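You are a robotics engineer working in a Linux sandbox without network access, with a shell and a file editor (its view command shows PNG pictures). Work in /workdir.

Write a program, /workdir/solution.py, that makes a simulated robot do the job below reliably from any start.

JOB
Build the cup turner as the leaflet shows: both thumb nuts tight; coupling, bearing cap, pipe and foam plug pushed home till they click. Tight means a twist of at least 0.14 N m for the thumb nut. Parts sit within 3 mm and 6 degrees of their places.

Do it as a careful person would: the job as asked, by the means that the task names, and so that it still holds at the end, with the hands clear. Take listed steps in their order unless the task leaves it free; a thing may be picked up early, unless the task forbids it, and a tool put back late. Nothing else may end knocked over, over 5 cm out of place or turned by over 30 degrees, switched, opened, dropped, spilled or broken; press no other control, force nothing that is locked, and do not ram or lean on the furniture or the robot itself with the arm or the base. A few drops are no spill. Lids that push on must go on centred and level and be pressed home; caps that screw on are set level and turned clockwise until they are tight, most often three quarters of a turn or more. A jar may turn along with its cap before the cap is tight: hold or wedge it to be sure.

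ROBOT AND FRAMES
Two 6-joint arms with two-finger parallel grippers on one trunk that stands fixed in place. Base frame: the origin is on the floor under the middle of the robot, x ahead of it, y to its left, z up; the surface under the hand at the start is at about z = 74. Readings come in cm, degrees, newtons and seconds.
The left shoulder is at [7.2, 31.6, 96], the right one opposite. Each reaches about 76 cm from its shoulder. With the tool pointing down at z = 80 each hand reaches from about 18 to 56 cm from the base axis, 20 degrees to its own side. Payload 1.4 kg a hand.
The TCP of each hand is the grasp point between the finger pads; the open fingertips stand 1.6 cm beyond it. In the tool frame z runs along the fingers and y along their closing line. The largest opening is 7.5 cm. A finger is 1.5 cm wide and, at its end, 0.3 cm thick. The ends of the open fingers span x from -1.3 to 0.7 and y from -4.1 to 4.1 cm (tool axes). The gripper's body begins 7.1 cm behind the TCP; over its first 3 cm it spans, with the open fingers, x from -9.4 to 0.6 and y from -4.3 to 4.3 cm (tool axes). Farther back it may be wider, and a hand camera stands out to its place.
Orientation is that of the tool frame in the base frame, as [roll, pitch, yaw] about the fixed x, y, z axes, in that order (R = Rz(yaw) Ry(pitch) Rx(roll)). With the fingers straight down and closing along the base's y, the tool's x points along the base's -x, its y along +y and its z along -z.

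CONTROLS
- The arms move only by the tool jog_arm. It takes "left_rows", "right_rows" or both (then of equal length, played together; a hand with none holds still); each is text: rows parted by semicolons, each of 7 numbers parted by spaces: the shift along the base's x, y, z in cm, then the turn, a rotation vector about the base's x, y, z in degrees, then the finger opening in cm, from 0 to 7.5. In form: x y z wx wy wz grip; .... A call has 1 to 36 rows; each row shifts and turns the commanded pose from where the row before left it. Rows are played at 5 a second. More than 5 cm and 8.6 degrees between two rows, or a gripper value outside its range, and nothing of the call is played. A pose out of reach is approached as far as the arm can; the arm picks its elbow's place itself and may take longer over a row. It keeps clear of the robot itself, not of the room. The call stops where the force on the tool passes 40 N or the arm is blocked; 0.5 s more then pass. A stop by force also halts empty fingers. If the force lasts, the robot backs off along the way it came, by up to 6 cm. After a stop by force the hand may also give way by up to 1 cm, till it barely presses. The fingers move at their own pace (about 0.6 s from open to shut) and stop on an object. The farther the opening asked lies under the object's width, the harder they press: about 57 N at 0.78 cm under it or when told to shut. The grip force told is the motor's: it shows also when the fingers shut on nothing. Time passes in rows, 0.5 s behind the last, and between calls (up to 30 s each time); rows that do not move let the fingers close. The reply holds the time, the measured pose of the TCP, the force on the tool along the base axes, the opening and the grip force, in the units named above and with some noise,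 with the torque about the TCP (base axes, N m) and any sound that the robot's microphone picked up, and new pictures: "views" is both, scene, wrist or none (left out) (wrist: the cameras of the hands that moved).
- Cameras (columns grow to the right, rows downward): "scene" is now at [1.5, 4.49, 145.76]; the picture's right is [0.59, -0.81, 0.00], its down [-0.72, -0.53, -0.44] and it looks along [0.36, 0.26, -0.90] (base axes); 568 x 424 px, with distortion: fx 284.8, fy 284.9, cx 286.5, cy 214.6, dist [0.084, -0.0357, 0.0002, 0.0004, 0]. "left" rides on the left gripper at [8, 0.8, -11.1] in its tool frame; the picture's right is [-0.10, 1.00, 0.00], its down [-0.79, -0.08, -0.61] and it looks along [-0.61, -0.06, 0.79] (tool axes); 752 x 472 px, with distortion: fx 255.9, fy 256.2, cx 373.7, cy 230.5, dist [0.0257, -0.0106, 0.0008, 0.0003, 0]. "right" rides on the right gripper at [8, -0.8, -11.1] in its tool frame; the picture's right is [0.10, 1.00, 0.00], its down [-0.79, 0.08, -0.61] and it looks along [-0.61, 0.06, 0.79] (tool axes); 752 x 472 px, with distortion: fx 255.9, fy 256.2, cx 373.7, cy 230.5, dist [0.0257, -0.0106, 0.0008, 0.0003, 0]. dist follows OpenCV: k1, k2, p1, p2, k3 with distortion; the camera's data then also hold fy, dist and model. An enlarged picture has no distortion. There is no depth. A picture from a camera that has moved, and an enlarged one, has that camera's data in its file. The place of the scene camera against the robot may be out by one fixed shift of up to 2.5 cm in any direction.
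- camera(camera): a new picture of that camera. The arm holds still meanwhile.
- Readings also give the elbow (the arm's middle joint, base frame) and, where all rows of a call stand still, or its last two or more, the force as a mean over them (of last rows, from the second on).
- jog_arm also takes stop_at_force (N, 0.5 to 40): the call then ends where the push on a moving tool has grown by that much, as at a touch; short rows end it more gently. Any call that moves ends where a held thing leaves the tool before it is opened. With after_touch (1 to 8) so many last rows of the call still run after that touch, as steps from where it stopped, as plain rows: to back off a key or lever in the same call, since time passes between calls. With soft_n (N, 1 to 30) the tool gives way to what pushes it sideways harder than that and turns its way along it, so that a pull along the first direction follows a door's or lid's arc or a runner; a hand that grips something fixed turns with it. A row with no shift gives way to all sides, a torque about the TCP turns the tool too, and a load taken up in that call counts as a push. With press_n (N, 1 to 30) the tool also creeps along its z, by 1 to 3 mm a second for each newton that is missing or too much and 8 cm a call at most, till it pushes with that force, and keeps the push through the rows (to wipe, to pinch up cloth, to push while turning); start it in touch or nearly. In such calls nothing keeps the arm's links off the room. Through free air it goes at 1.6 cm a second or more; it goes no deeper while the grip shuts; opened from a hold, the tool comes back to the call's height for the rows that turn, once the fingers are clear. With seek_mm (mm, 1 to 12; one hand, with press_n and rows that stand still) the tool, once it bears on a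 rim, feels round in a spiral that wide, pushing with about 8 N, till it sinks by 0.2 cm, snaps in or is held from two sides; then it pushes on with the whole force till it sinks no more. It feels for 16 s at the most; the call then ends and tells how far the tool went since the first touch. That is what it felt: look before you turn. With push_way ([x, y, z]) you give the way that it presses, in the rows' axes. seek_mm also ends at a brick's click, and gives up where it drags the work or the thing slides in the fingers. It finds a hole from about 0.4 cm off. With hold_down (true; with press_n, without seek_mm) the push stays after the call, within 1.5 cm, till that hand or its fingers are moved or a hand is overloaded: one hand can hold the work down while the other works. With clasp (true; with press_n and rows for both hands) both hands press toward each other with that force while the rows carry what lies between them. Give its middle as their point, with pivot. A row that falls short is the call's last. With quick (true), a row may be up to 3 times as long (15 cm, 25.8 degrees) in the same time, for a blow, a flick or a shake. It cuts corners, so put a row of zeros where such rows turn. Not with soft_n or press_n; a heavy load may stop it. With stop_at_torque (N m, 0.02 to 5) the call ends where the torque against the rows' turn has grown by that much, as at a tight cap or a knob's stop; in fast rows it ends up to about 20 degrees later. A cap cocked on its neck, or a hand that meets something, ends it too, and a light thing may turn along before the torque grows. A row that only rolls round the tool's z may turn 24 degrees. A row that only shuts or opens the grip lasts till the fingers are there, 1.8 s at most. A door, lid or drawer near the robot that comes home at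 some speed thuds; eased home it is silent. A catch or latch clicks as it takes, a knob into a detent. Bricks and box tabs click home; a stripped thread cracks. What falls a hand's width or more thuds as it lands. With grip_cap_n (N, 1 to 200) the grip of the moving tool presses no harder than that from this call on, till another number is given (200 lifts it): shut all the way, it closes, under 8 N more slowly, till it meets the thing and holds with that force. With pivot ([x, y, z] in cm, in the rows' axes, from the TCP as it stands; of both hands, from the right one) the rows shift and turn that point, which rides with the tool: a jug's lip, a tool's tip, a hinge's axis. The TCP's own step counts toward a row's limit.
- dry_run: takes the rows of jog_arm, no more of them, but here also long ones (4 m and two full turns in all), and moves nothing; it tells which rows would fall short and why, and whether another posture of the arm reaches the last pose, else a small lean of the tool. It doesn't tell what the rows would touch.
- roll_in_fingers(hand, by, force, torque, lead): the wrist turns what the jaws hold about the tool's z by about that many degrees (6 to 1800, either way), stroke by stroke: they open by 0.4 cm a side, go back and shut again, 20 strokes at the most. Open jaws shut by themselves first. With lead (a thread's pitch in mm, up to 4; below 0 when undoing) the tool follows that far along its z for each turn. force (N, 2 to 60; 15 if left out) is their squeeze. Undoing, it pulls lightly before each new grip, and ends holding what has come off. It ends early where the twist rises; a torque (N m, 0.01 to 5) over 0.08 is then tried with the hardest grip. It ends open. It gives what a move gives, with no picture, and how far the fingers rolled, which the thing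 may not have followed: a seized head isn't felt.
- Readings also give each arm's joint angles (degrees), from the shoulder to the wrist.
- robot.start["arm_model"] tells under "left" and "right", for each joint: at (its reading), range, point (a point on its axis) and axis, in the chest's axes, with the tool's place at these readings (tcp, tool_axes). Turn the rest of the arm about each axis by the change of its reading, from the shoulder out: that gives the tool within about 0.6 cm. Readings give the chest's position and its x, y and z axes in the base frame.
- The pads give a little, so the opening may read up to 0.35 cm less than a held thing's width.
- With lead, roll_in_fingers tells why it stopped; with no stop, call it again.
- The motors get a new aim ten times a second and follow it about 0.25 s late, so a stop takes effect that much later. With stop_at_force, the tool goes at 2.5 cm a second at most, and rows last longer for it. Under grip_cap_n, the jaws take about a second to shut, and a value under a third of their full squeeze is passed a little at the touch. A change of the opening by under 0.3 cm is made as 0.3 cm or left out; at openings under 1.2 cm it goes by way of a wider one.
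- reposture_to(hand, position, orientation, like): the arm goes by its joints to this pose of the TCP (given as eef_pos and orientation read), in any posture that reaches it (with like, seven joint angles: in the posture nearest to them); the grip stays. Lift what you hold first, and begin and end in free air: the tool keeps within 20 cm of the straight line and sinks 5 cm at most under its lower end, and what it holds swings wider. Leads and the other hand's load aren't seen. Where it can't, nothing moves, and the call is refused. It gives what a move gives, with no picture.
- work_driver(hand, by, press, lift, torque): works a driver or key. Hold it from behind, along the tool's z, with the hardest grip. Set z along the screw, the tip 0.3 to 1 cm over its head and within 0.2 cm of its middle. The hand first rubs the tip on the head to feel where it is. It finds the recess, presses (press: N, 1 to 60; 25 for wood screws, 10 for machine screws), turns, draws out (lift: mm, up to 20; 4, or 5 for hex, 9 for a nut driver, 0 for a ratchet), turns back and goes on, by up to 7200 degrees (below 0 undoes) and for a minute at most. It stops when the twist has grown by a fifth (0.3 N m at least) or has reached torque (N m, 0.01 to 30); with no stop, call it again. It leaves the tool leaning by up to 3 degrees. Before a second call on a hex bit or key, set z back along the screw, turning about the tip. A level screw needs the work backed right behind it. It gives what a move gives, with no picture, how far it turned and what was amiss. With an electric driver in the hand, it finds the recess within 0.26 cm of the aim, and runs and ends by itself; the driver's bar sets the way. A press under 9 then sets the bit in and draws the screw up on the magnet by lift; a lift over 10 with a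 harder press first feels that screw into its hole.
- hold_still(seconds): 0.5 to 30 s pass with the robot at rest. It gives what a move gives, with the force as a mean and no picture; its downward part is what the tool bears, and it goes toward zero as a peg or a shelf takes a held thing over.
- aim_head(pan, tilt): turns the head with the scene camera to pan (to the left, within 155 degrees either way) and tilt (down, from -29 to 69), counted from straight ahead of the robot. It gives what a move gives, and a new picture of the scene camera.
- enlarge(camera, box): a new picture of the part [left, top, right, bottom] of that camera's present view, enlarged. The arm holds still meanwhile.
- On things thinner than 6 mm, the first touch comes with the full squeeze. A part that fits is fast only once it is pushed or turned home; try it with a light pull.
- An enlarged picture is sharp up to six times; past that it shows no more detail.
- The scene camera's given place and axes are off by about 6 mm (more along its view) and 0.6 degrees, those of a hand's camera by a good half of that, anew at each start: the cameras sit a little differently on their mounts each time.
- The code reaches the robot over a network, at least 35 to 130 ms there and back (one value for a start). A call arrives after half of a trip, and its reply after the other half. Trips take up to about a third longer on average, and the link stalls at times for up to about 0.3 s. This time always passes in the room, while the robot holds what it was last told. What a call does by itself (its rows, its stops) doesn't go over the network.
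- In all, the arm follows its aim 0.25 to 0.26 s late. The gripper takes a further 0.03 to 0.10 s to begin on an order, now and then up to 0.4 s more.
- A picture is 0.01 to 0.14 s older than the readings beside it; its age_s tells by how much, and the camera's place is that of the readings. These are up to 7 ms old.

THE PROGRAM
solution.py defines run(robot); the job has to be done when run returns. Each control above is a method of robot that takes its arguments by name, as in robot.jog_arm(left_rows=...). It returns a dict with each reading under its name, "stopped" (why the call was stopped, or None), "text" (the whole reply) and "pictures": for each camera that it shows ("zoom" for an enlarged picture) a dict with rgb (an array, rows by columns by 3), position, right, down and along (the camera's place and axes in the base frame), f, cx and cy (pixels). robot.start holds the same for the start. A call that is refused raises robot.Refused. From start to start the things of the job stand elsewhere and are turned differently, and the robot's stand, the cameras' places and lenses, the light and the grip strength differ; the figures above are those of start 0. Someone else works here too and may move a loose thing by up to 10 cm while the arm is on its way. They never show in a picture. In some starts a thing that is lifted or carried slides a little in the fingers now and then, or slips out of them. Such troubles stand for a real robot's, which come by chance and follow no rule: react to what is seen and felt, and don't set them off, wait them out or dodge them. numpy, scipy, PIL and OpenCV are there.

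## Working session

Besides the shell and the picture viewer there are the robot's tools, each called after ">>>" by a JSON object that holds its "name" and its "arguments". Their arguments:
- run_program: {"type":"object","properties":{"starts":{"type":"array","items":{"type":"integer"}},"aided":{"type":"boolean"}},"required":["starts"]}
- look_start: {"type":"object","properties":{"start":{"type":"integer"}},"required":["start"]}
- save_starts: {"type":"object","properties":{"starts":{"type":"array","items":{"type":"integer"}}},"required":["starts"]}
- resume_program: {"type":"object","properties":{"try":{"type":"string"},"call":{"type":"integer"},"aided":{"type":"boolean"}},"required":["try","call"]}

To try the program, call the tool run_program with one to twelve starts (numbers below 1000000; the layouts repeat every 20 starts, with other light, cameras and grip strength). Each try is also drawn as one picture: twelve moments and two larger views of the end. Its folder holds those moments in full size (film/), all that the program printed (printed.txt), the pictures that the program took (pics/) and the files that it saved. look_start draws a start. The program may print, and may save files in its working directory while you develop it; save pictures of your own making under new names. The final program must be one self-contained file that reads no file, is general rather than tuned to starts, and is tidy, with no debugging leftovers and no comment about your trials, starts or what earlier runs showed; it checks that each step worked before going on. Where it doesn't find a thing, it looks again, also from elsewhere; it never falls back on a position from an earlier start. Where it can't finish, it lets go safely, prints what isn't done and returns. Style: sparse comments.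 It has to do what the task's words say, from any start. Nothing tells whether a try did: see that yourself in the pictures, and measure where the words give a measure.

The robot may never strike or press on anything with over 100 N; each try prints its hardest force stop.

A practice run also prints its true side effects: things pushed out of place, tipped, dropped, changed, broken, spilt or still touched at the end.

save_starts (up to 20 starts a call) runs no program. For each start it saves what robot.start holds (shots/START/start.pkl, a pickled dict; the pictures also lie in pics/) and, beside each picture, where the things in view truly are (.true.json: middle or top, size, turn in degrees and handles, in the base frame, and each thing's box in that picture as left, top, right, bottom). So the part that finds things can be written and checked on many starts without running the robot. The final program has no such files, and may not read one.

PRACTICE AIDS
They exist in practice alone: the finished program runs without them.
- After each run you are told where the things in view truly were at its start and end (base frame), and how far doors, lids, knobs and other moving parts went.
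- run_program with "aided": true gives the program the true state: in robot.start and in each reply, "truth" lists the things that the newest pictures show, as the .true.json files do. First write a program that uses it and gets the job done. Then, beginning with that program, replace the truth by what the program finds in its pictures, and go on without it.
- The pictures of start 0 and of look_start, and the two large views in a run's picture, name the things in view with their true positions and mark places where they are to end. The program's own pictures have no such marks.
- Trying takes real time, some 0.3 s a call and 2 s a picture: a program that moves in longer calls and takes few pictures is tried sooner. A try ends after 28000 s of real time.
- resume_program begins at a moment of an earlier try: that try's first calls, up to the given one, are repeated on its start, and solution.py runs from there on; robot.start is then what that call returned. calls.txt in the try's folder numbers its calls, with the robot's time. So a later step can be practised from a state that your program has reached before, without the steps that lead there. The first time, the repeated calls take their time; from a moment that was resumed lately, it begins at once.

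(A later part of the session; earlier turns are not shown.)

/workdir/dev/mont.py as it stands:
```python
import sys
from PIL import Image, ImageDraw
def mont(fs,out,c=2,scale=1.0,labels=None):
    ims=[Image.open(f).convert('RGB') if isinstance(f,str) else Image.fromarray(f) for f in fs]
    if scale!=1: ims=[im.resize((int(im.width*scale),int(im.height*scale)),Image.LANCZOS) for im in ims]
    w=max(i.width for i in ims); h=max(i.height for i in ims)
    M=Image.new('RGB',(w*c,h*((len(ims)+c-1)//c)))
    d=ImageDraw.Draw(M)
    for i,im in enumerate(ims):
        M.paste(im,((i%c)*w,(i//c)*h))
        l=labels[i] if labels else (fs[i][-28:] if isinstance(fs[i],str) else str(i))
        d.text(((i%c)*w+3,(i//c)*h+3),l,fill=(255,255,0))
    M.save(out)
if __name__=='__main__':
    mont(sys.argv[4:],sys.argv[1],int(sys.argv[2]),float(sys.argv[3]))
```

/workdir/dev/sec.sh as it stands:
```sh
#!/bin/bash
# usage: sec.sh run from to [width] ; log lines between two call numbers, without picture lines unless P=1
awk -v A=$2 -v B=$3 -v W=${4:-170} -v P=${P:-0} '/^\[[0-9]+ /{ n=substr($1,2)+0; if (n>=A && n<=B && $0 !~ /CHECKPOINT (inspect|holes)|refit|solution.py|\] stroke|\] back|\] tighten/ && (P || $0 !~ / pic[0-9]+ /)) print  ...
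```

>>> {"name": "run_program", "arguments": {"starts": [61,63,64,67,69,70,72,78,71,73,62,79], "aided": true}}

```text
start 61: the program ran to its end; ended at 1670 s after 728 calls; force stops 0; side effects: none; picture: runs/058_start61/film.png
truly, at the start (base frame, cm): turner base middle [35.1, 9.2, 75.0], turned 97.0 degrees; motor upright middle [36.1, 50.1, 81.0], turned -95.0 degrees; pipe upright middle [35.5, 43.1, 80.0], turned -95.0 degrees; drip tray middle [24.1, -20.1, 76.7], turned 77.0 degrees; geared motor middle [34.8, 35.0, 79.0], turned 88.0 degrees; clamp bar middle [24.3, 54.6, 76.4], turned -114.0 degrees; bearing bush middle [35.0, -30.5, 77.6], turned -128.0 degrees; thumb nut middle [19.4, 37.3, 76.4], turned -43.0 degrees; thumb nut middle [34.9, 27.5, 74.6], turned 82.0 degrees; shaft coupling middle [34.3, -23.5, 77.1], turned 96.0 degrees; bearing cap middle [20.8, 45.5, 76.4], turned 82.0 degrees; banded pipe middle [42.2, -21.2, 76.8], turned -128.0 degrees; green foam plug middle [33.6, -15.3, 78.6], turned -85.0 degrees; motor parts board middle [29.4, 42.6, 75.4], turned -95.0 degrees; pipe parts board middle [32.7, -22.1, 75.0], turned -85.0 degrees; purple t-shirt middle [35.1, -59.0, 76.8], its own corners (two of the hem, then the upper outer ends) [[33.3, -65.3, 74.2], [42.0, -62.4, 74.2], [44.7, -59.4, 74.1], [26.9, -63.4, 74.1]], the middle of its top edge [37.2, -49.0, 74.2], 20% lying open
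truly, at the end (base frame, cm): turner base middle [38.1, 8.2, 75.0], turned -88.0 degrees; motor upright middle [37.7, 19.7, 81.4], turned -88.0 degrees; pipe upright middle [38.1, 8.7, 80.3], turned -88.0 degrees; drip tray middle [38.3, -0.4, 76.6], turned 92.0 degrees; geared motor middle [37.8, 19.0, 83.6], turned -87.0 degrees; clamp bar middle [37.7, 19.8, 86.6], turned -89.0 degrees; bearing bush middle [38.1, 8.6, 83.6], turned 2.0 degrees; thumb nut middle [34.0, 19.7, 87.8], turned -57.0 degrees; thumb nut middle [41.4, 19.9, 87.8], turned 50.0 degrees; shaft coupling middle [37.8, 16.4, 83.6], turned 3.0 degrees; bearing cap middle [38.1, 8.7, 85.8], turned 92.0 degrees; banded pipe middle [38.2, 6.4, 83.5], turned 46.0 degrees; green foam plug middle [38.5, -2.4, 83.4], turned 4.0 degrees; motor parts board middle [29.4, 42.7, 75.4], turned -95.0 degrees; purple t-shirt middle [35.1, -59.0, 76.8], its own corners (two of the hem, then the upper outer ends) [[33.3, -65.3, 74.2], [42.0, -62.4, 74.2], [44.7, -59.4, 74.1], [26.9, -63.4, 74.1]], the middle of its top edge [37.2, -49.0, 74.2], 20% lying open
t=1657 done: 12 troubles: ['412:a pose is out of reach']
JUDGE foam[-0.06  0.03 -0.2 ]
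done 1823s real, cpu 235

start 63: the program ran to its end; ended at 2033 s after 793 calls; force stops 0; side effects: none; picture: runs/058_start63/film.png
truly, at the start (base frame, cm): turner base middle [26.4, 19.2, 75.0], turned -88.0 degrees; motor upright middle [34.4, 60.4, 81.0], turned -92.0 degrees; pipe upright middle [34.1, 53.4, 80.0], turned -92.0 degrees; drip tray middle [25.4, -14.6, 76.7], turned 35.0 degrees; geared motor middle [33.9, 45.3, 79.0], turned 92.0 degrees; clamp bar middle [18.5, 62.2, 76.4], turned -124.0 degrees; bearing bush middle [34.8, -20.1, 77.6], turned 141.0 degrees; thumb nut middle [25.7, 50.4, 76.4], turned -107.0 degrees; thumb nut middle [30.0, 37.3, 74.6], turned 172.0 degrees; shaft coupling middle [34.5, -13.1, 77.1], turned 92.0 degrees; bearing cap middle [17.3, 51.3, 76.4], turned -174.0 degrees; banded pipe middle [42.5, -11.3, 76.8], turned 141.0 degrees; green foam plug middle [34.2, -4.9, 78.6], turned -88.0 degrees; motor parts board middle [28.1, 52.6, 75.4], turned -92.0 degrees; pipe parts board middle [33.0, -11.7, 75.0], turned -88.0 degrees; purple t-shirt middle [35.1, -49.0, 76.8], its own corners (two of the hem, then the upper outer ends) [[33.3, -55.3, 74.2], [42.0, -52.4, 74.2], [44.7, -49.4, 74.1], [26.9, -53.4, 74.1]], the middle of its top edge [37.2, -39.0, 74.2], 20% lying open
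truly, at the end (base frame, cm): turner base middle [39.5, 18.1, 75.0], turned -91.0 degrees; motor upright middle [39.8, 29.6, 81.3], turned -91.0 degrees; pipe upright middle [39.6, 18.6, 80.3], turned -91.0 degrees; drip tray middle [39.5, 9.5, 76.6], turned -91.0 degrees; geared motor middle [39.8, 28.9, 83.6], turned 89.0 degrees; clamp bar middle [39.7, 29.7, 86.6], turned 89.0 degrees; bearing bush middle [39.6, 18.6, 83.6], turned -1.0 degrees; thumb nut middle [36.1, 29.7, 87.8], turned 60.0 degrees; thumb nut middle [43.5, 29.6, 87.8], turned -132.0 degrees; shaft coupling middle [39.7, 26.3, 83.6], turned 7.0 degrees; bearing cap middle [39.6, 18.6, 85.8], turned -91.0 degrees; banded pipe middle [39.5, 16.3, 83.5], turned 0.0 degrees; green foam plug middle [39.4, 7.5, 83.5], turned 174.0 degrees; motor parts board middle [28.1, 52.6, 75.4], turned -92.0 degrees; purple t-shirt middle [35.1, -49.0, 76.8], its own corners (two of the hem, then the upper outer ends) [[33.3, -55.3, 74.2], [42.0, -52.4, 74.2], [44.7, -49.4, 74.1], [26.9, -53.4, 74.1]], the middle of its top edge [37.2, -39.0, 74.2], 20% lying open
t=2018 done: 12 troubles: ['372:the base is not where it was', '550:the bearing cap does not click']
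JUDGE all within 0.2
done 2591s real, cpu 399

start 64: the program ran to its end; ended at 2423 s after 1054 calls; force stops 0; side effects: none; picture: runs/058_start64/film.png
truly, at the start (base frame, cm): turner base middle [33.9, 25.3, 75.0], turned -173.0 degrees; motor upright middle [36.6, 69.9, 81.0], turned -90.0 degrees; pipe upright middle [36.7, 62.9, 80.0], turned -90.0 degrees; drip tray middle [21.5, -2.7, 76.7], turned -83.0 degrees; geared motor middle [36.7, 54.8, 79.0], turned 96.0 degrees; clamp bar middle [24.7, 65.0, 76.4], turned 119.0 degrees; bearing bush middle [32.5, -9.9, 77.6], turned -175.0 degrees; thumb nut middle [36.3, 59.6, 76.4], turned 82.0 degrees; thumb nut middle [23.4, 45.8, 74.6], turned -157.0 degrees; shaft coupling middle [31.6, -2.9, 77.1], turned 98.0 degrees; bearing cap middle [29.0, 53.8, 76.4], turned -19.0 degrees; banded pipe middle [39.4, -0.4, 76.8], turned -175.0 degrees; green foam plug middle [30.6, 5.2, 78.6], turned -83.0 degrees; pipe parts board middle [30.0, -1.6, 75.0], turned -83.0 degrees; cup turner leaflet middle [65.6, 33.1, 87.3], turned -98.0 degrees; purple t-shirt middle [35.1, -39.0, 76.8], its own corners (two of the hem, then the upper outer ends) [[33.3, -45.3, 74.2], [42.0, -42.4, 74.2], [44.7, -39.4, 74.1], [26.9, -43.4, 74.1]], the middle of its top edge [37.2, -29.0, 74.2], 20% lying open
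truly, at the end (base frame, cm): turner base middle [34.7, 29.1, 75.0], turned -89.0 degrees; motor upright middle [34.5, 40.6, 81.3], turned -89.0 degrees; pipe upright middle [34.7, 29.5, 80.4], turned -89.0 degrees; drip tray middle [34.8, 20.6, 76.6], turned -89.0 degrees; geared motor middle [34.5, 39.9, 83.6], turned -90.0 degrees; clamp bar middle [34.5, 40.7, 86.6], turned 91.0 degrees; bearing bush middle [34.7, 29.4, 83.6], turned 180.0 degrees; thumb nut middle [30.8, 40.5, 87.8], turned -109.0 degrees; thumb nut middle [38.2, 40.7, 87.8], turned 58.0 degrees; shaft coupling middle [34.5, 37.3, 83.6], turned 5.0 degrees; bearing cap middle [34.7, 29.5, 85.8], turned 91.0 degrees; banded pipe middle [34.8, 27.2, 83.5], turned 2.0 degrees; green foam plug middle [35.0, 18.5, 83.4], turned 133.0 degrees; motor parts board middle [30.7, 61.9, 75.4], turned -90.0 degrees; purple t-shirt middle [35.1, -39.0, 76.8], its own corners (two of the hem, then the upper outer ends) [[33.3, -45.3, 74.2], [42.0, -42.4, 74.2], [44.7, -39.4, 74.1], [26.9, -43.4, 74.1]], the middle of its top edge [37.2, -29.0, 74.2], 20% lying open
t=2412 done: 12 troubles: ['206:the clamp bar is not where it was', '567:the bearing cap does not click', '736:the pipe does not go on', '786:the pipe does not go on', '835:the pipe does not go on', '888:the pipe does not go on', '941:the pipe does not go on']
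JUDGE bush[ 0.2   0.01 -0.  ] foam[-0.07  0.11 -0.2 ]
done 3210s real, cpu 360

start 67: the program ran to its end; ended at 1869 s after 772 calls; force stops 0; side effects: none; picture: runs/058_start67/film.png
truly, at the start (base frame, cm): turner base middle [34.7, 21.7, 75.0], turned 125.0 degrees; motor upright middle [42.5, 59.0, 81.0], turned -90.0 degrees; pipe upright middle [42.5, 52.0, 80.0], turned -90.0 degrees; drip tray middle [30.8, -8.7, 76.7], turned -99.0 degrees; geared motor middle [42.5, 43.9, 79.0], turned 95.0 degrees; clamp bar middle [26.9, 60.1, 76.4], turned -96.0 degrees; bearing bush middle [39.4, -18.7, 77.6], turned 169.0 degrees; thumb nut middle [33.4, 50.0, 76.4], turned 55.0 degrees; thumb nut middle [40.8, 37.0, 74.6], turned 178.0 degrees; shaft coupling middle [40.5, -11.8, 77.1], turned 81.0 degrees; bearing cap middle [31.8, 55.0, 76.4], turned 16.0 degrees; banded pipe middle [48.6, -11.6, 76.8], turned 169.0 degrees; green foam plug middle [41.8, -3.7, 78.6], turned -99.0 degrees; pipe parts board middle [39.2, -10.1, 75.0], turned -99.0 degrees; motor parts board middle [36.5, 51.0, 75.4], turned -90.0 degrees; purple t-shirt middle [40.1, -49.0, 76.8], its own corners (two of the hem, then the upper outer ends) [[38.3, -55.3, 74.2], [47.0, -52.4, 74.2], [49.7, -49.4, 74.1], [31.9, -53.4, 74.1]], the middle of its top edge [42.2, -39.0, 74.2], 20% lying open
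truly, at the end (base frame, cm): turner base middle [29.9, 20.0, 75.0], turned -89.0 degrees; motor upright middle [29.7, 31.5, 81.3], turned -89.0 degrees; pipe upright middle [29.9, 20.5, 80.3], turned -89.0 degrees; drip tray middle [30.1, 11.5, 76.6], turned -89.0 degrees; geared motor middle [29.8, 30.7, 83.6], turned 94.0 degrees; clamp bar middle [29.8, 31.5, 86.6], turned -89.0 degrees; bearing bush middle [29.9, 20.4, 83.6], turned 1.0 degrees; thumb nut middle [26.0, 31.3, 87.8], turned -81.0 degrees; thumb nut middle [33.4, 31.5, 87.8], turned 18.0 degrees; shaft coupling middle [29.8, 28.1, 83.6], turned 1.0 degrees; bearing cap middle [29.9, 20.5, 85.8], turned 91.0 degrees; banded pipe middle [29.9, 18.1, 83.5], turned 55.0 degrees; green foam plug middle [30.1, 9.3, 83.4], turned 180.0 degrees; motor parts board middle [36.5, 51.0, 75.4], turned -90.0 degrees; purple t-shirt middle [40.1, -49.0, 76.8], its own corners (two of the hem, then the upper outer ends) [[38.3, -55.3, 74.2], [47.0, -52.4, 74.2], [49.7, -49.4, 74.1], [31.9, -53.4, 74.1]], the middle of its top edge [42.2, -39.0, 74.2], 20% lying open
t=1851 done: 12 troubles: ['385:a pose is out of reach', '439:no hand can span the motor and the coupling']
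JUDGE foam[ 0.03  0.01 -0.2 ]
done 2596s real, cpu 337

start 69: the program ran to its end; ended at 335 s after 76 calls; force stops 0; side effects: none; picture: runs/058_start69/film.png
truly, at the start (base frame, cm): turner base middle [39.4, 25.4, 75.0], turned -79.0 degrees; motor upright middle [36.2, 64.4, 81.0], turned -88.0 degrees; pipe upright middle [36.5, 57.4, 80.0], turned -88.0 degrees; drip tray middle [25.9, -4.9, 76.7], turned -92.0 degrees; geared motor middle [36.8, 49.3, 79.0], turned 97.0 degrees; clamp bar middle [19.3, 64.8, 76.4], turned -170.0 degrees; bearing bush middle [35.7, -13.7, 77.6], turned 176.0 degrees; thumb nut middle [25.3, 65.3, 76.4], turned 6.0 degrees; thumb nut middle [34.3, 43.5, 75.1], turned 2.0 degrees; shaft coupling middle [35.9, -6.6, 77.1], turned 89.0 degrees; bearing cap middle [46.4, 57.7, 74.6], turned -143.0 degrees; banded pipe middle [43.9, -5.4, 76.8], turned 176.0 degrees; green foam plug middle [36.1, 1.6, 78.6], turned -92.0 degrees; pipe parts board middle [34.4, -5.1, 75.0], turned -92.0 degrees; motor parts board middle [30.5, 56.2, 75.4], turned -88.0 degrees; purple t-shirt middle [35.1, -44.0, 76.8], its own corners (two of the hem, then the upper outer ends) [[33.3, -50.3, 74.2], [42.0, -47.4, 74.2], [44.7, -44.4, 74.1], [26.9, -48.4, 74.1]], the middle of its top edge [37.2, -34.0, 74.2], 20% lying open
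truly, at the end (base frame, cm): turner base middle [39.4, 25.4, 75.0], turned -79.0 degrees; motor upright middle [36.2, 64.4, 81.0], turned -88.0 degrees; pipe upright middle [36.5, 57.4, 80.0], turned -88.0 degrees; drip tray middle [25.9, -4.9, 76.7], turned -92.0 degrees; geared motor middle [36.8, 49.3, 79.0], turned 97.0 degrees; clamp bar middle [19.3, 64.8, 76.4], turned -170.0 degrees; bearing bush middle [35.7, -13.7, 77.6], turned 176.0 degrees; thumb nut middle [34.3, 43.5, 75.1], turned 2.0 degrees; shaft coupling middle [35.9, -6.6, 77.1], turned 89.0 degrees; bearing cap middle [46.4, 57.7, 74.6], turned -143.0 degrees; banded pipe middle [43.9, -5.4, 76.8], turned 176.0 degrees; green foam plug middle [36.1, 1.6, 78.6], turned -92.0 degrees; motor parts board middle [30.5, 56.2, 75.4], turned -88.0 degrees; purple t-shirt middle [35.1, -44.0, 76.8], its own corners (two of the hem, then the upper outer ends) [[33.3, -50.3, 74.2], [42.0, -47.4, 74.2], [44.7, -44.4, 74.1], [26.9, -48.4, 74.1]], the middle of its top edge [37.2, -34.0, 74.2], 20% lying open
GAVE UP no grip is found for the first nut
t=329 done: 0 troubles: ['69:no grip is found for the first nut', '70:no grip is found for the first nut', '71:no grip is found for the first nut', '72:no grip is found for the first nut', '73:no grip is found for the first nut', '74:no grip is found for the first nut']
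done 839s real, cpu 246

start 70: the program ran to its end; ended at 1698 s after 735 calls; force stops 0; side effects: none; picture: runs/058_start70/film.png
truly, at the start (base frame, cm): turner base middle [45.0, 11.2, 75.0], turned 113.0 degrees; motor upright middle [50.8, 50.3, 81.0], turned -88.0 degrees; pipe upright middle [51.0, 43.3, 80.0], turned -88.0 degrees; drip tray middle [38.5, -19.1, 76.7], turned -106.0 degrees; geared motor middle [51.2, 35.1, 79.0], turned 97.0 degrees; clamp bar middle [37.8, 50.4, 76.4], turned -88.0 degrees; bearing bush middle [45.8, -28.8, 77.6], turned -179.0 degrees; thumb nut middle [29.8, 47.8, 74.6], turned 2.0 degrees; thumb nut middle [56.7, 26.6, 74.6], turned -10.0 degrees; shaft coupling middle [46.4, -21.8, 77.1], turned 85.0 degrees; bearing cap middle [36.9, 40.5, 76.4], turned -76.0 degrees; banded pipe middle [54.5, -21.0, 76.8], turned -179.0 degrees; green foam plug middle [47.1, -13.6, 78.6], turned -95.0 degrees; pipe parts board middle [45.1, -20.2, 75.0], turned -95.0 degrees; motor parts board middle [45.0, 42.1, 75.4], turned -88.0 degrees; purple t-shirt middle [50.1, -59.0, 76.8], its own corners (two of the hem, then the upper outer ends) [[48.3, -65.3, 74.2], [57.0, -62.4, 74.2], [59.7, -59.4, 74.1], [41.9, -63.4, 74.1]], the middle of its top edge [52.2, -49.0, 74.2], 20% lying open
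truly, at the end (base frame, cm): turner base middle [37.8, 11.2, 75.0], turned -91.0 degrees; motor upright middle [38.0, 22.7, 81.3], turned -91.0 degrees; pipe upright middle [37.8, 11.7, 80.4], turned -91.0 degrees; drip tray middle [37.7, 2.7, 76.6], turned -91.0 degrees; geared motor middle [38.0, 22.0, 83.6], turned 69.0 degrees; clamp bar middle [38.0, 22.8, 86.6], turned -91.0 degrees; bearing bush middle [37.8, 11.7, 83.6], turned 0.0 degrees; thumb nut middle [34.3, 22.7, 87.8], turned -63.0 degrees; thumb nut middle [41.7, 22.7, 87.8], turned -52.0 degrees; shaft coupling middle [37.9, 19.4, 83.6], turned 1.0 degrees; bearing cap middle [37.8, 11.7, 85.8], turned 90.0 degrees; banded pipe middle [37.8, 9.4, 83.5], turned 110.0 degrees; green foam plug middle [37.6, 0.6, 83.4], turned 177.0 degrees
t=1684 done: 12 troubles: None
JUDGE foam[-0.07 -0.01 -0.2 ]
done 1802s real, cpu 223

start 72: the program ran to its end; ended at 1982 s after 820 calls; force stops 0; side effects: none; picture: runs/058_start72/film.png
truly, at the start (base frame, cm): turner base middle [39.3, 20.3, 75.0], turned -86.0 degrees; motor upright middle [43.3, 59.1, 81.0], turned -91.0 degrees; pipe upright middle [43.2, 52.1, 80.0], turned -91.0 degrees; drip tray middle [27.9, -8.2, 76.7], turned 92.0 degrees; geared motor middle [43.1, 43.9, 79.0], turned 95.0 degrees; clamp bar middle [34.8, 58.3, 76.4], turned 178.0 degrees; bearing bush middle [40.6, -19.6, 77.6], turned -97.0 degrees; thumb nut middle [35.6, 49.0, 76.4], turned -164.0 degrees; thumb nut middle [26.4, 35.7, 74.6], turned -133.0 degrees; shaft coupling middle [40.9, -12.6, 77.1], turned 87.0 degrees; bearing cap middle [21.2, 52.6, 74.6], turned 0.0 degrees; banded pipe middle [49.0, -11.6, 76.8], turned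 -97.0 degrees; green foam plug middle [41.4, -4.4, 78.6], turned -93.0 degrees; motor parts board middle [37.2, 51.1, 75.4], turned -91.0 degrees; purple t-shirt middle [40.1, -49.0, 76.8], its own corners (two of the hem, then the upper outer ends) [[38.3, -55.3, 74.2], [47.0, -52.4, 74.2], [49.7, -49.4, 74.1], [31.9, -53.4, 74.1]], the middle of its top edge [42.2, -39.0, 74.2], 20% lying open
truly, at the end (base frame, cm): turner base middle [39.3, 20.4, 75.0], turned -86.0 degrees; motor upright middle [38.5, 31.9, 81.3], turned -86.0 degrees; pipe upright middle [39.2, 20.9, 80.4], turned -86.0 degrees; drip tray middle [40.0, 12.0, 76.6], turned 94.0 degrees; geared motor middle [38.5, 31.1, 83.6], turned -94.0 degrees; clamp bar middle [38.5, 32.0, 86.6], turned 94.0 degrees; bearing bush middle [39.2, 20.8, 83.6], turned -176.0 degrees; thumb nut middle [42.2, 32.1, 87.8], turned 93.0 degrees; thumb nut middle [34.8, 31.6, 87.8], turned 87.0 degrees; shaft coupling middle [38.7, 28.5, 83.6], turned 12.0 degrees; bearing cap middle [39.2, 20.9, 85.8], turned 94.0 degrees; banded pipe middle [39.4, 18.5, 83.5], turned 5.0 degrees; green foam plug middle [40.0, 9.8, 83.4], turned -178.0 degrees; motor parts board middle [37.2, 51.1, 75.4], turned -91.0 degrees; purple t-shirt middle [40.1, -49.0, 76.8], its own corners (two of the hem, then the upper outer ends) [[38.3, -55.3, 74.2], [47.0, -52.4, 74.2], [49.7, -49.4, 74.1], [31.9, -53.4, 74.1]], the middle of its top edge [42.2, -39.0, 74.2], 20% lying open
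t=1964 done: 12 troubles: ['388:the left arm was stopped', '591:the bearing cap does not click']
JUDGE foam[-0.05 -0.04 -0.2 ]
done 2428s real, cpu 310

start 78: the program ran to its end; ended at 1630 s after 679 calls; force stops 0; side effects: none; picture: runs/058_start78/film.png
truly, at the start (base frame, cm): turner base middle [38.7, 23.3, 75.0], turned -95.0 degrees; motor upright middle [40.9, 62.9, 81.0], turned -97.0 degrees; pipe upright middle [40.0, 55.9, 80.0], turned -97.0 degrees; drip tray middle [23.3, 1.2, 76.7], turned 86.0 degrees; geared motor middle [39.0, 47.9, 79.0], turned 87.0 degrees; clamp bar middle [25.5, 66.9, 76.4], turned -39.0 degrees; bearing bush middle [33.0, -14.8, 77.6], turned -110.0 degrees; thumb nut middle [31.5, 56.9, 76.4], turned -139.0 degrees; thumb nut middle [28.3, 42.6, 74.6], turned 22.0 degrees; shaft coupling middle [33.2, -7.8, 77.1], turned 88.0 degrees; bearing cap middle [22.1, 54.6, 76.4], turned -90.0 degrees; banded pipe middle [41.2, -6.5, 76.8], turned -110.0 degrees; green foam plug middle [33.4, 0.4, 78.6], turned -92.0 degrees; motor parts board middle [34.0, 55.7, 75.4], turned -97.0 degrees; pipe parts board middle [31.7, -6.2, 75.0], turned -92.0 degrees; purple t-shirt middle [35.1, -44.0, 76.8], its own corners (two of the hem, then the upper outer ends) [[33.3, -50.3, 74.2], [42.0, -47.4, 74.2], [44.7, -44.4, 74.1], [26.9, -48.4, 74.1]], the middle of its top edge [37.2, -34.0, 74.2], 20% lying open
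truly, at the end (base frame, cm): turner base middle [38.4, 23.4, 75.0], turned -94.0 degrees; motor upright middle [39.1, 34.8, 81.4], turned -94.0 degrees; pipe upright middle [38.5, 23.9, 80.3], turned -94.0 degrees; drip tray middle [37.9, 15.0, 76.6], turned 87.0 degrees; geared motor middle [39.1, 34.0, 83.6], turned 85.0 degrees; clamp bar middle [39.2, 34.7, 86.6], turned -95.0 degrees; bearing bush middle [38.5, 23.9, 83.6], turned 155.0 degrees; thumb nut middle [35.4, 34.9, 87.8], turned 177.0 degrees; thumb nut middle [42.8, 34.4, 87.8], turned -114.0 degrees; shaft coupling middle [38.9, 31.4, 83.5], turned 8.0 degrees; bearing cap middle [38.5, 23.9, 85.8], turned 87.0 degrees; banded pipe middle [38.3, 21.4, 83.5], turned -2.0 degrees; green foam plug middle [37.8, 12.7, 83.5], turned 174.0 degrees; motor parts board middle [34.0, 55.7, 75.4], turned -97.0 degrees; purple t-shirt middle [35.1, -44.0, 76.8], its own corners (two of the hem, then the upper outer ends) [[33.3, -50.3, 74.2], [42.0, -47.4, 74.2], [44.7, -44.4, 74.1], [26.9, -48.4, 74.1]], the middle of its top edge [37.2, -34.0, 74.2], 20% lying open
t=1615 done: 12 troubles: None
JUDGE n1[ 0.22 -0.08 -0.05] n2[ 0.24 -0.09 -0.05]
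done 1829s real, cpu 244

start 71: the program ran to its end; ended at 1955 s after 804 calls; force stops 0; side effects: none; picture: runs/058_start71/film.png
truly, at the start (base frame, cm): turner base middle [29.2, 9.8, 75.0], turned -11.0 degrees; motor upright middle [40.0, 55.4, 81.0], turned -103.0 degrees; pipe upright middle [38.4, 48.6, 80.0], turned -103.0 degrees; drip tray middle [24.5, -14.7, 76.7], turned 58.0 degrees; geared motor middle [36.5, 40.7, 79.0], turned 82.0 degrees; clamp bar middle [28.0, 46.0, 76.4], turned -20.0 degrees; bearing bush middle [35.0, -24.5, 77.6], turned -159.0 degrees; thumb nut middle [31.2, 58.1, 76.4], turned 86.0 degrees; thumb nut middle [29.0, 31.8, 74.6], turned 121.0 degrees; shaft coupling middle [35.3, -17.5, 77.1], turned 88.0 degrees; bearing cap middle [22.4, 53.1, 76.4], turned 58.0 degrees; banded pipe middle [43.3, -16.4, 76.8], turned -159.0 degrees; green foam plug middle [35.6, -9.3, 78.6], turned -92.0 degrees; motor parts board middle [32.3, 49.0, 75.4], turned -103.0 degrees; pipe parts board middle [33.8, -16.0, 75.0], turned -92.0 degrees; purple t-shirt middle [35.1, -54.0, 76.8], its own corners (two of the hem, then the upper outer ends) [[33.3, -60.3, 74.2], [42.0, -57.4, 74.2], [44.7, -54.4, 74.1], [26.9, -58.4, 74.1]], the middle of its top edge [37.2, -44.0, 74.2], 20% lying open
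truly, at the end (base frame, cm): turner base middle [37.6, 13.5, 75.0], turned -92.0 degrees; motor upright middle [38.0, 25.0, 81.3], turned -92.0 degrees; pipe upright middle [37.6, 14.0, 80.3], turned -92.0 degrees; drip tray middle [37.4, 5.0, 76.6], turned 88.0 degrees; geared motor middle [38.0, 24.3, 83.6], turned -93.0 degrees; clamp bar middle [38.0, 25.1, 86.6], turned -92.0 degrees; bearing bush middle [37.6, 13.9, 83.6], turned -1.0 degrees; thumb nut middle [34.3, 25.2, 87.8], turned 63.0 degrees; thumb nut middle [41.7, 25.0, 87.8], turned 38.0 degrees; shaft coupling middle [37.9, 21.7, 83.6], turned 0.0 degrees; bearing cap middle [37.6, 14.0, 85.8], turned -91.0 degrees; banded pipe middle [37.6, 11.7, 83.5], turned 155.0 degrees; green foam plug middle [37.3, 2.9, 83.4], turned 151.0 degrees; motor parts board middle [32.4, 49.0, 75.4], turned -103.0 degrees; purple t-shirt middle [35.1, -54.0, 76.8], its own corners (two of the hem, then the upper outer ends) [[33.3, -60.3, 74.2], [42.0, -57.4, 74.2], [44.7, -54.4, 74.1], [26.9, -58.4, 74.1]], the middle of its top edge [37.2, -44.0, 74.2], 20% lying open
t=1942 done: 12 troubles: ['40:the right arm was stopped', '607:the bearing cap does not click']
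JUDGE foam[-0.07  0.07 -0.2 ]
done 2366s real, cpu 275

start 73: the program ran to its end; ended at 2211 s after 917 calls; force stops 0; side effects: none; picture: runs/058_start73/film.png
truly, at the start (base frame, cm): turner base middle [46.4, 19.3, 75.0], turned -63.0 degrees; motor upright middle [51.9, 59.8, 81.0], turned -95.0 degrees; pipe upright middle [51.3, 52.9, 80.0], turned -95.0 degrees; drip tray middle [32.3, 1.3, 76.5], turned -112.0 degrees; geared motor middle [50.6, 44.8, 79.0], turned 89.0 degrees; clamp bar middle [38.9, 50.7, 76.4], turned -102.0 degrees; bearing bush middle [44.0, -20.1, 77.6], turned -104.0 degrees; thumb nut middle [33.9, 57.3, 76.4], turned 6.0 degrees; thumb nut middle [36.8, 34.6, 74.6], turned -63.0 degrees; shaft coupling middle [44.0, -13.1, 77.1], turned 90.0 degrees; bearing cap middle [58.7, 55.6, 76.4], turned 17.0 degrees; banded pipe middle [52.0, -11.6, 76.8], turned -104.0 degrees; green foam plug middle [44.0, -4.9, 78.6], turned -90.0 degrees; pipe parts board middle [42.5, -11.6, 75.0], turned -90.0 degrees; motor parts board middle [45.2, 52.4, 75.4], turned -95.0 degrees
truly, at the end (base frame, cm): turner base middle [44.4, 17.1, 75.0], turned -90.0 degrees; motor upright middle [44.5, 28.6, 81.3], turned -90.0 degrees; pipe upright middle [44.5, 17.6, 80.3], turned -90.0 degrees; drip tray middle [44.5, 8.7, 76.6], turned -90.0 degrees; geared motor middle [44.5, 27.9, 83.6], turned 76.0 degrees; clamp bar middle [44.4, 28.6, 86.6], turned -91.0 degrees; bearing bush middle [44.5, 17.6, 83.6], turned -1.0 degrees; thumb nut middle [48.2, 28.6, 87.8], turned 65.0 degrees; thumb nut middle [40.8, 28.6, 87.8], turned -148.0 degrees; shaft coupling middle [44.5, 25.3, 83.6], turned 75.0 degrees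; bearing cap middle [44.5, 17.6, 85.8], turned 90.0 degrees; banded pipe middle [44.4, 15.3, 83.5], turned 1.0 degrees; green foam plug middle [44.4, 6.5, 83.4], turned 161.0 degrees
t=2196 done: 12 troubles: ['250:the fingers missed the first nut', '261:the fingers missed the first nut', '270:the fingers missed the first nut', '275:the first nut is not where it was', '514:no hand can span the motor and the coupling', '515:no hand can span the motor and the coupling', '704:the bearing cap does not click']
JUDGE foam[-0.07  0.   -0.2 ]
done 2846s real, cpu 377

start 62: the program ran to its end; ended at 1962 s after 813 calls; force stops 0; side effects: none; picture: runs/058_start62/film.png
truly, at the start (base frame, cm): turner base middle [50.9, 10.7, 75.0], turned -85.0 degrees; motor upright middle [53.5, 49.1, 81.0], turned -102.0 degrees; pipe upright middle [52.0, 42.2, 80.0], turned -102.0 degrees; drip tray middle [35.8, -23.2, 76.7], turned 95.0 degrees; geared motor middle [50.3, 34.3, 79.0], turned 83.0 degrees; clamp bar middle [36.4, 50.3, 76.4], turned 9.0 degrees; bearing bush middle [46.3, -28.2, 77.6], turned 134.0 degrees; thumb nut middle [45.2, 40.5, 76.4], turned -12.0 degrees; thumb nut middle [37.3, 31.2, 75.0], turned -158.0 degrees; shaft coupling middle [45.8, -21.2, 77.1], turned 94.0 degrees; bearing cap middle [40.8, 38.0, 76.4], turned -12.0 degrees; banded pipe middle [53.7, -19.1, 76.8], turned 134.0 degrees; green foam plug middle [45.2, -13.0, 78.6], turned -86.0 degrees; pipe parts board middle [44.2, -19.8, 75.0], turned -86.0 degrees; motor parts board middle [45.9, 42.5, 75.4], turned -102.0 degrees; purple t-shirt middle [50.1, -59.0, 76.8], its own corners (two of the hem, then the upper outer ends) [[48.3, -65.3, 74.2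], [57.0, -62.4, 74.2], [59.7, -59.4, 74.1], [41.9, -63.4, 74.1]], the middle of its top edge [52.2, -49.0, 74.2], 20% lying open
truly, at the end (base frame, cm): turner base middle [37.1, 9.8, 75.0], turned -91.0 degrees; motor upright middle [37.3, 21.2, 81.4], turned -91.0 degrees; pipe upright middle [37.1, 10.2, 80.3], turned -91.0 degrees; drip tray middle [37.1, 1.3, 76.6], turned 89.0 degrees; geared motor middle [37.3, 20.4, 83.6], turned 90.0 degrees; clamp bar middle [37.3, 21.2, 86.6], turned -91.0 degrees; bearing bush middle [37.1, 10.2, 83.6], turned 0.0 degrees; thumb nut middle [33.6, 21.1, 87.8], turned -159.0 degrees; thumb nut middle [41.0, 21.1, 87.8], turned -63.0 degrees; shaft coupling middle [37.2, 17.8, 83.5], turned 19.0 degrees; bearing cap middle [37.1, 10.2, 85.8], turned 89.0 degrees; banded pipe middle [37.1, 7.8, 83.5], turned 136.0 degrees; green foam plug middle [37.0, -1.0, 83.4], turned 126.0 degrees
t=1938 done: 12 troubles: ['190:the left hand meets something', '197:the left hand meets something', '587:the bearing cap does not click']
JUDGE n2[ 0.26  0.   -0.05] foam[ 0.13  0.09 -0.2 ]
done 2444s real, cpu 339

start 79: the program ran to its end; ended at 1400 s after 530 calls; force stops 0; side effects: none; picture: runs/058_start79/film.png
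truly, at the start (base frame, cm): turner base middle [35.5, 24.2, 75.0], turned 158.0 degrees; motor upright middle [45.0, 59.3, 81.0], turned -91.0 degrees; pipe upright middle [44.8, 52.3, 80.0], turned -91.0 degrees; drip tray middle [26.2, 5.0, 76.7], turned 164.0 degrees; geared motor middle [44.6, 44.2, 79.0], turned 91.0 degrees; clamp bar middle [28.4, 60.2, 76.4], turned 6.0 degrees; bearing bush middle [34.0, -16.3, 77.6], turned -108.0 degrees; thumb nut middle [33.6, 47.8, 76.4], turned -83.0 degrees; thumb nut middle [26.0, 40.3, 76.4], turned -6.0 degrees; shaft coupling middle [34.8, -9.3, 77.1], turned 84.0 degrees; bearing cap middle [31.1, 52.1, 76.4], turned 77.0 degrees; banded pipe middle [42.9, -8.7, 76.8], turned -108.0 degrees; green foam plug middle [35.7, -1.1, 78.6], turned -96.0 degrees; pipe parts board middle [33.5, -7.6, 75.0], turned -96.0 degrees; motor parts board middle [38.8, 51.5, 75.4], turned -91.0 degrees
truly, at the end (base frame, cm): turner base middle [41.6, 21.9, 75.0], turned -91.0 degrees; motor upright middle [41.7, 33.4, 81.3], turned -91.0 degrees; pipe upright middle [41.6, 22.4, 80.3], turned -90.0 degrees; drip tray middle [41.5, 13.4, 76.6], turned 89.0 degrees; geared motor middle [41.7, 32.6, 83.6], turned -150.0 degrees; clamp bar middle [41.6, 33.5, 86.6], turned -91.0 degrees; bearing bush middle [34.0, -16.3, 77.6], turned 174.0 degrees; thumb nut middle [38.0, 33.4, 87.8], turned 108.0 degrees; thumb nut middle [45.4, 33.3, 87.8], turned -132.0 degrees; shaft coupling middle [42.1, 29.3, 77.9], turned -87.0 degrees; bearing cap middle [31.1, 52.1, 76.4], turned 89.0 degrees; banded pipe middle [42.9, -8.7, 76.8], turned 177.0 degrees; green foam plug middle [35.6, -1.1, 78.7], turned -6.0 degrees; motor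 parts board middle [38.8, 51.5, 75.4], turned -91.0 degrees; purple t-shirt middle [40.1, -49.0, 76.8], its own corners (two of the hem, then the upper outer ends) [[38.3, -55.3, 74.2], [47.0, -52.4, 74.2], [49.7, -49.4, 74.1], [31.9, -53.4, 74.1]], the middle of its top edge [42.2, -39.0, 74.2], 20% lying open
GAVE UP no grip is found for the coupling
t=1394 done: 7 troubles: ['381:the left arm was stopped', '503:the coupling is not where it was', '525:no grip is found for the coupling', '526:no grip is found for the coupling', '527:no grip is found for the coupling', '528:no grip is found for the coupling']
done 1907s real, cpu 410
```

```bash
cd /workdir; dev/sec.sh 058_start69 40 76 220 | head -40; echo; dev/sec.sh 058_start79 370 530 190 | head -90
```

```text
[40 78s] outlook 6 scene (coup)
[42 78s] coupling holder [36.27 -6.56] ((10.80 0.73) (8.39 0.72))
[43 78s] coupling [21. 40.] ((11.85 0.88) (2.92 0.70) (-4.91 0.47))
[46 85s] inspect coupling [-0.46 0.39 -0.8 ] ()
[50 98s] inspect coupling [ 0.64 -0.23 -0.73] ((30.57 0.83 table 0 0))
[54 108s] drip tray [26.5 -5.5] ((93.22 1.19) (57.20 1.36))
[55 108s] bearing cap [44.75 59. ] ((25.28 1.13) (18.25 0.93) (11.59 0.85))
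[56 108s] clamp bar [34.25 43.25] ((0.84 0.34) (-0.10 0.33) (-1.54 0.34))
[57 108s] clamp bar [37.25 37. ] ((1.01 0.49) (0.96 0.52) (-1.97 0.49))
[58 108s] clamp bar [39.5 26. ] ((-0.43 0.48) (-0.80 0.48) (-2.90 0.45))
[59 108s] first nut [34.25 43.25] ((8.68 0.95) (3.79 0.80) (3.30 0.72))
[60 108s] second nut [41.5 40.25] ((-5.95 0.38) (-7.79 0.34) (-9.26 0.28))
[61 108s] second nut [31.75 38. ] ((4.01 0.64) (3.86 0.60) (2.57 0.51))
[62 108s] second nut [46.25 12.75] ((4.90 0.58) (4.70 0.41) (4.19 0.48))
[63 108s] second nut [39.5 11.25] ((10.24 0.73) (6.29 0.54) (5.05 0.61))
[66 130s] clamp bar [19.5 65.5] ((53.08 1.11) (22.83 0.82) (22.54 0.82))
[66 130s] CHECKPOINT surveyed
[66 130s] base [39.7 25.59] -78.92 2.39 None
[69 138s] inspect first nut [ 0.12 0.67 -0.73] ((70.11 1.14 table 90 3) (13.10 0.79 table 89 2) (6.24 0.77 table 161 18) (-3.29 0.72 table 45 44))
[69 138s] ways first nut outlet (18 0) ()
[69 138s] TROUBLE no grip is found for the first nut
[70 171s] ways first nut outlet (18 0) ()
[70 171s] TROUBLE no grip is found for the first nut
[71 203s] ways first nut outlet (18 0) ()
[71 203s] TROUBLE no grip is found for the first nut
[72 234s] ways first nut outlet (18 0) ()
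[72 234s] TROUBLE no grip is found for the first nut
[73 266s] ways first nut outlet (18 0) ()
[73 266s] TROUBLE no grip is found for the first nut
[74 297s] ways first nut outlet (18 0) ()
[74 297s] TROUBLE no grip is found for the first nut
[75 329s] GAVE UP no grip is found for the first nut

[370 860s] ways coupling target (0 1) ((12.95 right True))
[372 866s] hold [-0.06 0. 0.14 -0.14 0.51 0.02] -0.07
[381 888s] jog_arm stopped in row 10 (right hand): the held thing left the tool
[381 888s] TROUBLE the left arm was stopped
[386 907s] outlook 0 left (coup)
[388 907s] coupling holder [34.11 -8.97] ((-23.97 0.44) (-33.91 0.41))
[389 907s] coupling [49.75 -0.25] ((56.01 1.03) (41.07 0.87))
[392 912s] inspect coupling [ 0.74 0. -0.67] ((83.12 0.95 table 17 3) (32.49 0.72 table 18 3))
[392 912s] ways coupling target (0 0) ()
[392 912s] nudge coupling left [-1.04 -3.86 0. ] [ 0.2 -0.05 -0.98] 2.17
[404 940s] inspect coupling [ 0.79 0. -0.62] ((99.10 0.99 table 1 1) (39.70 0.74 table 1 1))
[404 940s] ways coupling target (0 0) ()
[404 940s] nudge coupling right [ 0. -4. 0.] [ 0.21 0. -0.98] 0
[409 963s] again False (base foam)
[418 984s] inspect coupling [ 0.74 0. -0.67] ((58.05 0.84 table 18 3) (19.82 0.67 table 1 1))
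[420 991s] again False (base pipe bush tray)
[421 991s] inspect coupling [-0.13 0.73 -0.67] ((126.24 0.91 table 18 3) (65.14 0.86 table 3 3))
[421 991s] ways coupling target (0 6) ()
[421 991s] ways coupling outlet (0 6) ()
[421 991s] nudge coupling right [-1.04 3.86 0. ] [-0. 0. -1.] 2.19
[423 1004s] again False (leaflet)
[434 1028s] inspect coupling [ 0.74 0. -0.67] ((95.91 0.99 table 17 3) (39.85 0.75 table 18 3) (9.09 0.66 B2 18 3))
[434 1028s] ways coupling target (4 6) ()
[434 1028s] ways coupling outlet (4 6) ()
[434 1028s] nudge coupling right [ 0. -4. 0.] [-0. 0.26 -0.97] 1.88
[445 1069s] inspect coupling [ 0.74 0. -0.67] ((27.57 0.70 table 0 0))
[448 1077s] inspect coupling [-0.34 0.59 -0.73] ((65.40 0.85 table 1 1))
[448 1077s] ways coupling target (2 6) ((11.28 left False))
[460 1114s] gripped coupling 2.70 2.59 [ 0.14 -0.1 -0.1 -0.13 -0.19 0.25]
[461 1115s] lifted [ 1.9 -1.5 1.1] [-0.23 0.08 0.08 0.4 0.59 0.14]
[462 1117s] ways coupling target (1 0) ((6.22 left False))
[468 1137s] weigh right [ 0.15 -0. -0.07 0.04 0.5 0.15] (0.45 0.30)
[468 1137s] weigh right [ 0.15 0. -0.07 0.09 0.53 0.16] (0.45 0.29)
[468 1137s] weigh right [ 0.14 0. -0.04 0. 0.37 0.03] (0.44 0.32)
[468 1137s] weigh right [ 0.06 -0.01 0.06 -0.06 0.1 -0.16] (0.43 0.32)
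[468 1137s] weigh right [0.91 0. 1.55 0.01 0.01 0.01] (0.23 0.10)
[468 1137s] weigh right [1.21 0. 2.07 0.01 0.01 0.01] (0.24 0.13)
[468 1137s] hold [ 0.14 0. -0.06 0.01 0.3 0.02] 0.00
[475 1162s] try 0 [0. 0. 0.] 1.54
[476 1165s] fed -0.80 [0.9 0. 0.3] [-0.81 -0.25 0.2 ]
[476 1165s] touch right 5.02 [-0.04 0.5 -0.87] [ 0.02 -0.87 -0.5 ]
[478 1167s] again False (coup)
[480 1173s] press 0 -0.07 [-0.13 -0.02 -0.22] [ 0.2 0.3 -0.8] ([ 0.6 -0.8 0. ] [ 0.24 0.09 0.26 0.49 -0.38 -0.33])
[482 1177s] press 2 0.19 [-0.22 -0.02 -0.17] [ 0.8 -2.4 -0.7] ([-1.7 -1.9 3.8] [ 0.06 0.15 0.15 0.2 -0.29 -0.38])
[484 1180s] press 4 0.38 [-0.28 -0.02 -0.12] [ 1.6 -4.7 0.2] ([-0.1 0. 9.4] [ 0.2 -0.03 0.09 -0.11 -0.04 -0.63])
[486 1183s] press 6 0.55 [-0.35 -0.02 -0.09] [ 1. -6.2 1.6] ([-0.2 2. 9.6] [ 0.11 -0.04 0.08 -0.1 -0.21 -0.63])
[487 1184s] press 8 0.75 [-0.4 -0.02 -0.06] [ 0.8 -7.6 1. ] ([ 2.2 0.4 13.1] [ 0.08 -0.05 0.06 -0.1 -0.13 -0.68])
[488 1186s] press 10 0.91 [-0.48 -0.02 -0.04] [ -1.1 -10. 1.3] ([ 0. -1.5 13.4] [ 0.04 -0.07 0.01 -0.4 -0.05 -0.63])
[497 1200s] pressed 12 0.91 None False
[499 1202s] stays -0.42 -0.49 [-0.41 0.4 -0.07]
[503 1211s] again False (motor coup bar)
[503 1211s] TROUBLE the coupling is not where it was
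[510 1242s] outlook 0 left (coup)
[512 1242s] coupling [40. 31.75] ((34.57 0.77) (23.43 0.73) (13.74 0.68))
[513 1242s] coupling [54.5 27.75] ((-4.89 0.53) (-4.91 0.54) (-21.69 0.41))
[514 1242s] coupling [41.5 47.5] ((3.41 0.65) (3.35 0.65) (-16.64 0.46))
[516 1253s] outlook 1 scene (coup)
[518 1253s] coupling holder [34.63 -8.57] ((-7.14 0.49) (-14.45 0.43))
[519 1253s] coupling [41. 31.25] ((29.28 0.94) (17.97 0.84))
[522 1261s] inspect coupling [ 0.1 0.59 -0.8 ] ((52.15 0.82 base 88 1) (41.27 0.80 base 91 1))
[525 1267s] inspect coupling [ 0.7 -0.25 -0.67] ((111.15 0.86 base 87 2) (92.56 0.86 base 91 1))
[525 1267s] ways coupling target (0 0) ()
[525 1267s] TROUBLE no grip is found for the coupling
[526 1300s] ways coupling target (0 0) ()
[526 1300s] TROUBLE no grip is found for the coupling
[527 1331s] ways coupling target (0 0) ()
[527 1331s] TROUBLE no grip is found for the coupling
[528 1363s] ways coupling target (0 0) ()
[528 1363s] TROUBLE no grip is found for the coupling
[529 1394s] GAVE UP no grip is found for the coupling
```

View /workdir/runs/058_start69/film.png

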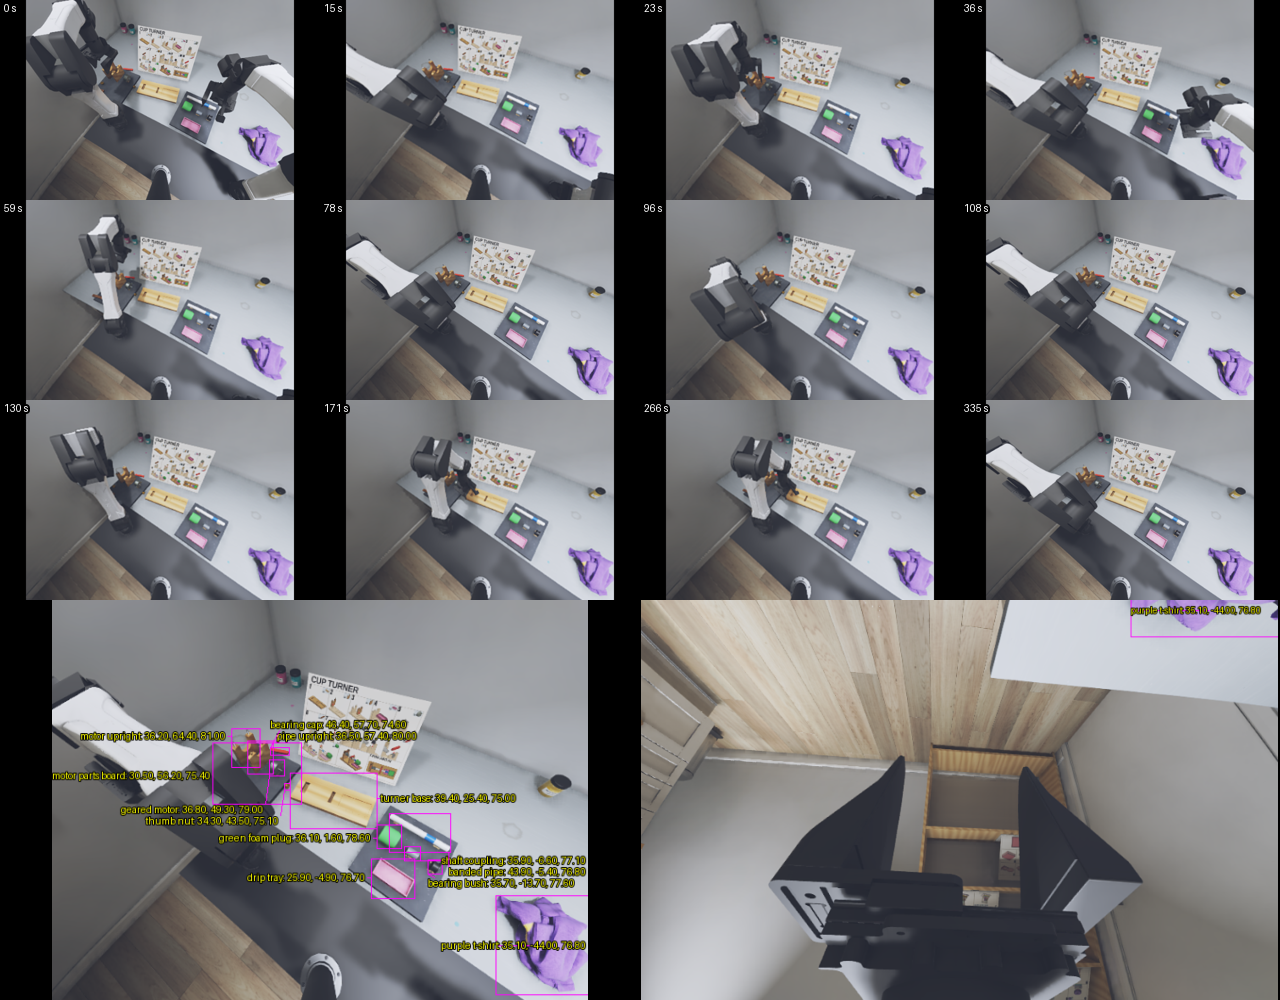

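```bash
cd /workdir; P=1 dev/sec.sh 058_start79 448 503 170 | grep " pic" | cut -c1-170; ls runs/058_start79/pics | tail -50 | head -30 | tr '\n' ' '
```

```text
[452 1095s] pic85 left x1.0 1.2s base:0.68/98(0.23) leaflet:0.74/72(0.21) B2:0.84/160(0.14) pipe:0.72/248(0.10) coup:0.51/73(0.10) L:0.77/127
[454 1097s] pic86 left x3.8 1.9s leaflet:0.93/43(0.11) L:0.72/286 B2:0.65/127(0.04) coup:0.46/269(0.09) pipe:0.85/131(0.02)
[464 1124s] pic87 left x1.0 2.5s base:0.69/108(0.12) leaflet:0.93/160(0.19) B1:0.87/45(0.03) PU:0.71/215(0.12) MU:0.63/15(0.08) motor:0.77/12(0.09) coup:0.43/84(0.08) c
[467 1137s] pic88 right x1.0 4.1s base:0.72/67(0.32) leaflet:0.83/172(0.31) B1:0.78/43(0.35) PU:0.53/86(0.31) MU:0.59/14(0.33) motor:0.60/21(0.29) coup:0.42/41(0.27) tr
[468 1137s] pic89 left x1.0 0.7s base:0.69/109(0.01) leaflet:0.93/160(0.01) B1:0.88/44(0.00) PU:0.69/214(0.01) MU:0.64/17(0.01) motor:0.66/12(0.01) coup:0.43/82(0.02) c
[470 1150s] pic90 left x1.0 1.1s base:0.66/82(0.22) leaflet:0.92/137(0.29) B1:0.88/46(0.22) PU:0.53/249(0.21) MU:0.64/30(0.21) motor:0.62/14(0.18) coup:0.42/82(0.02) ca
[471 1150s] pic91 right x4.5 7.6s base:0.83/51(0.04) B1:0.76/198(0.05) PU:0.37/316(0.04) MU:0.58/58(0.04) motor:0.60/92(0.05) coup:0.29/172(0.04) cap:0.04/46(0.04) bar:
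[472 1150s] pic92 scene x6.0 0.2s base:0.50/152(0.02) leaflet:0.79/14(0.01) B1:0.73/87(0.01) PU:0.59/167(0.02) MU:0.59/57(0.02) motor:0.63/33(0.03) coup:0.48/15(0.05) t
[478 1167s] pic93 right x1.0 4.0s base:0.61/120(0.17) B1:0.66/21(0.14) PU:0.77/56(0.18) coup:0.27/13(0.17) tray:0.60/127(0.18) R:0.57/160 leaflet:0.84/272(0.19) B2:0.83
[499 1202s] pic94 left x2.1 9.0s B1:0.88/157(0.09) cap:0.81/36(0.07) L:0.58/234 base:0.75/105(0.11) PU:0.57/233(0.10) MU:0.77/117(0.16) motor:0.63/55(0.56) bar:0.69/58(
[503 1211s] pic95 left x1.0 7.7s B1:0.88/73(0.12) cap:0.69/19(0.09) L:0.64/127 base:0.71/143(0.24) leaflet:0.93/145(0.32) PU:0.63/194(0.22) MU:0.71/58(0.23) motor:0.72/
504_left.json 504_left.png 506_zoom.json 506_zoom.png 516_left.json 516_left.png 520_right.json 520_right.png 521_zoom.json 521_zoom.png 523_left.json 523_left.png 524_zoom.json 524_zoom.png 525_zoom.json 525_zoom.png 531_right.json 531_right.png 553_zoom.json 553_zoom.png 557_left.json 557_left.png 562_left.json 562_left.png 563_zoom.json 563_zoom.png 565_left.json 565_left.png 566_zoom.json 566_zoom.png 
```

```bash
cd /workdir/runs/058_start79; python ../../dev/mont.py /tmp/m.png 2 1.0 v086.jpg v087.jpg v088.jpg v091.jpg v094.jpg v095.jpg
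```

```text
(no output)
```

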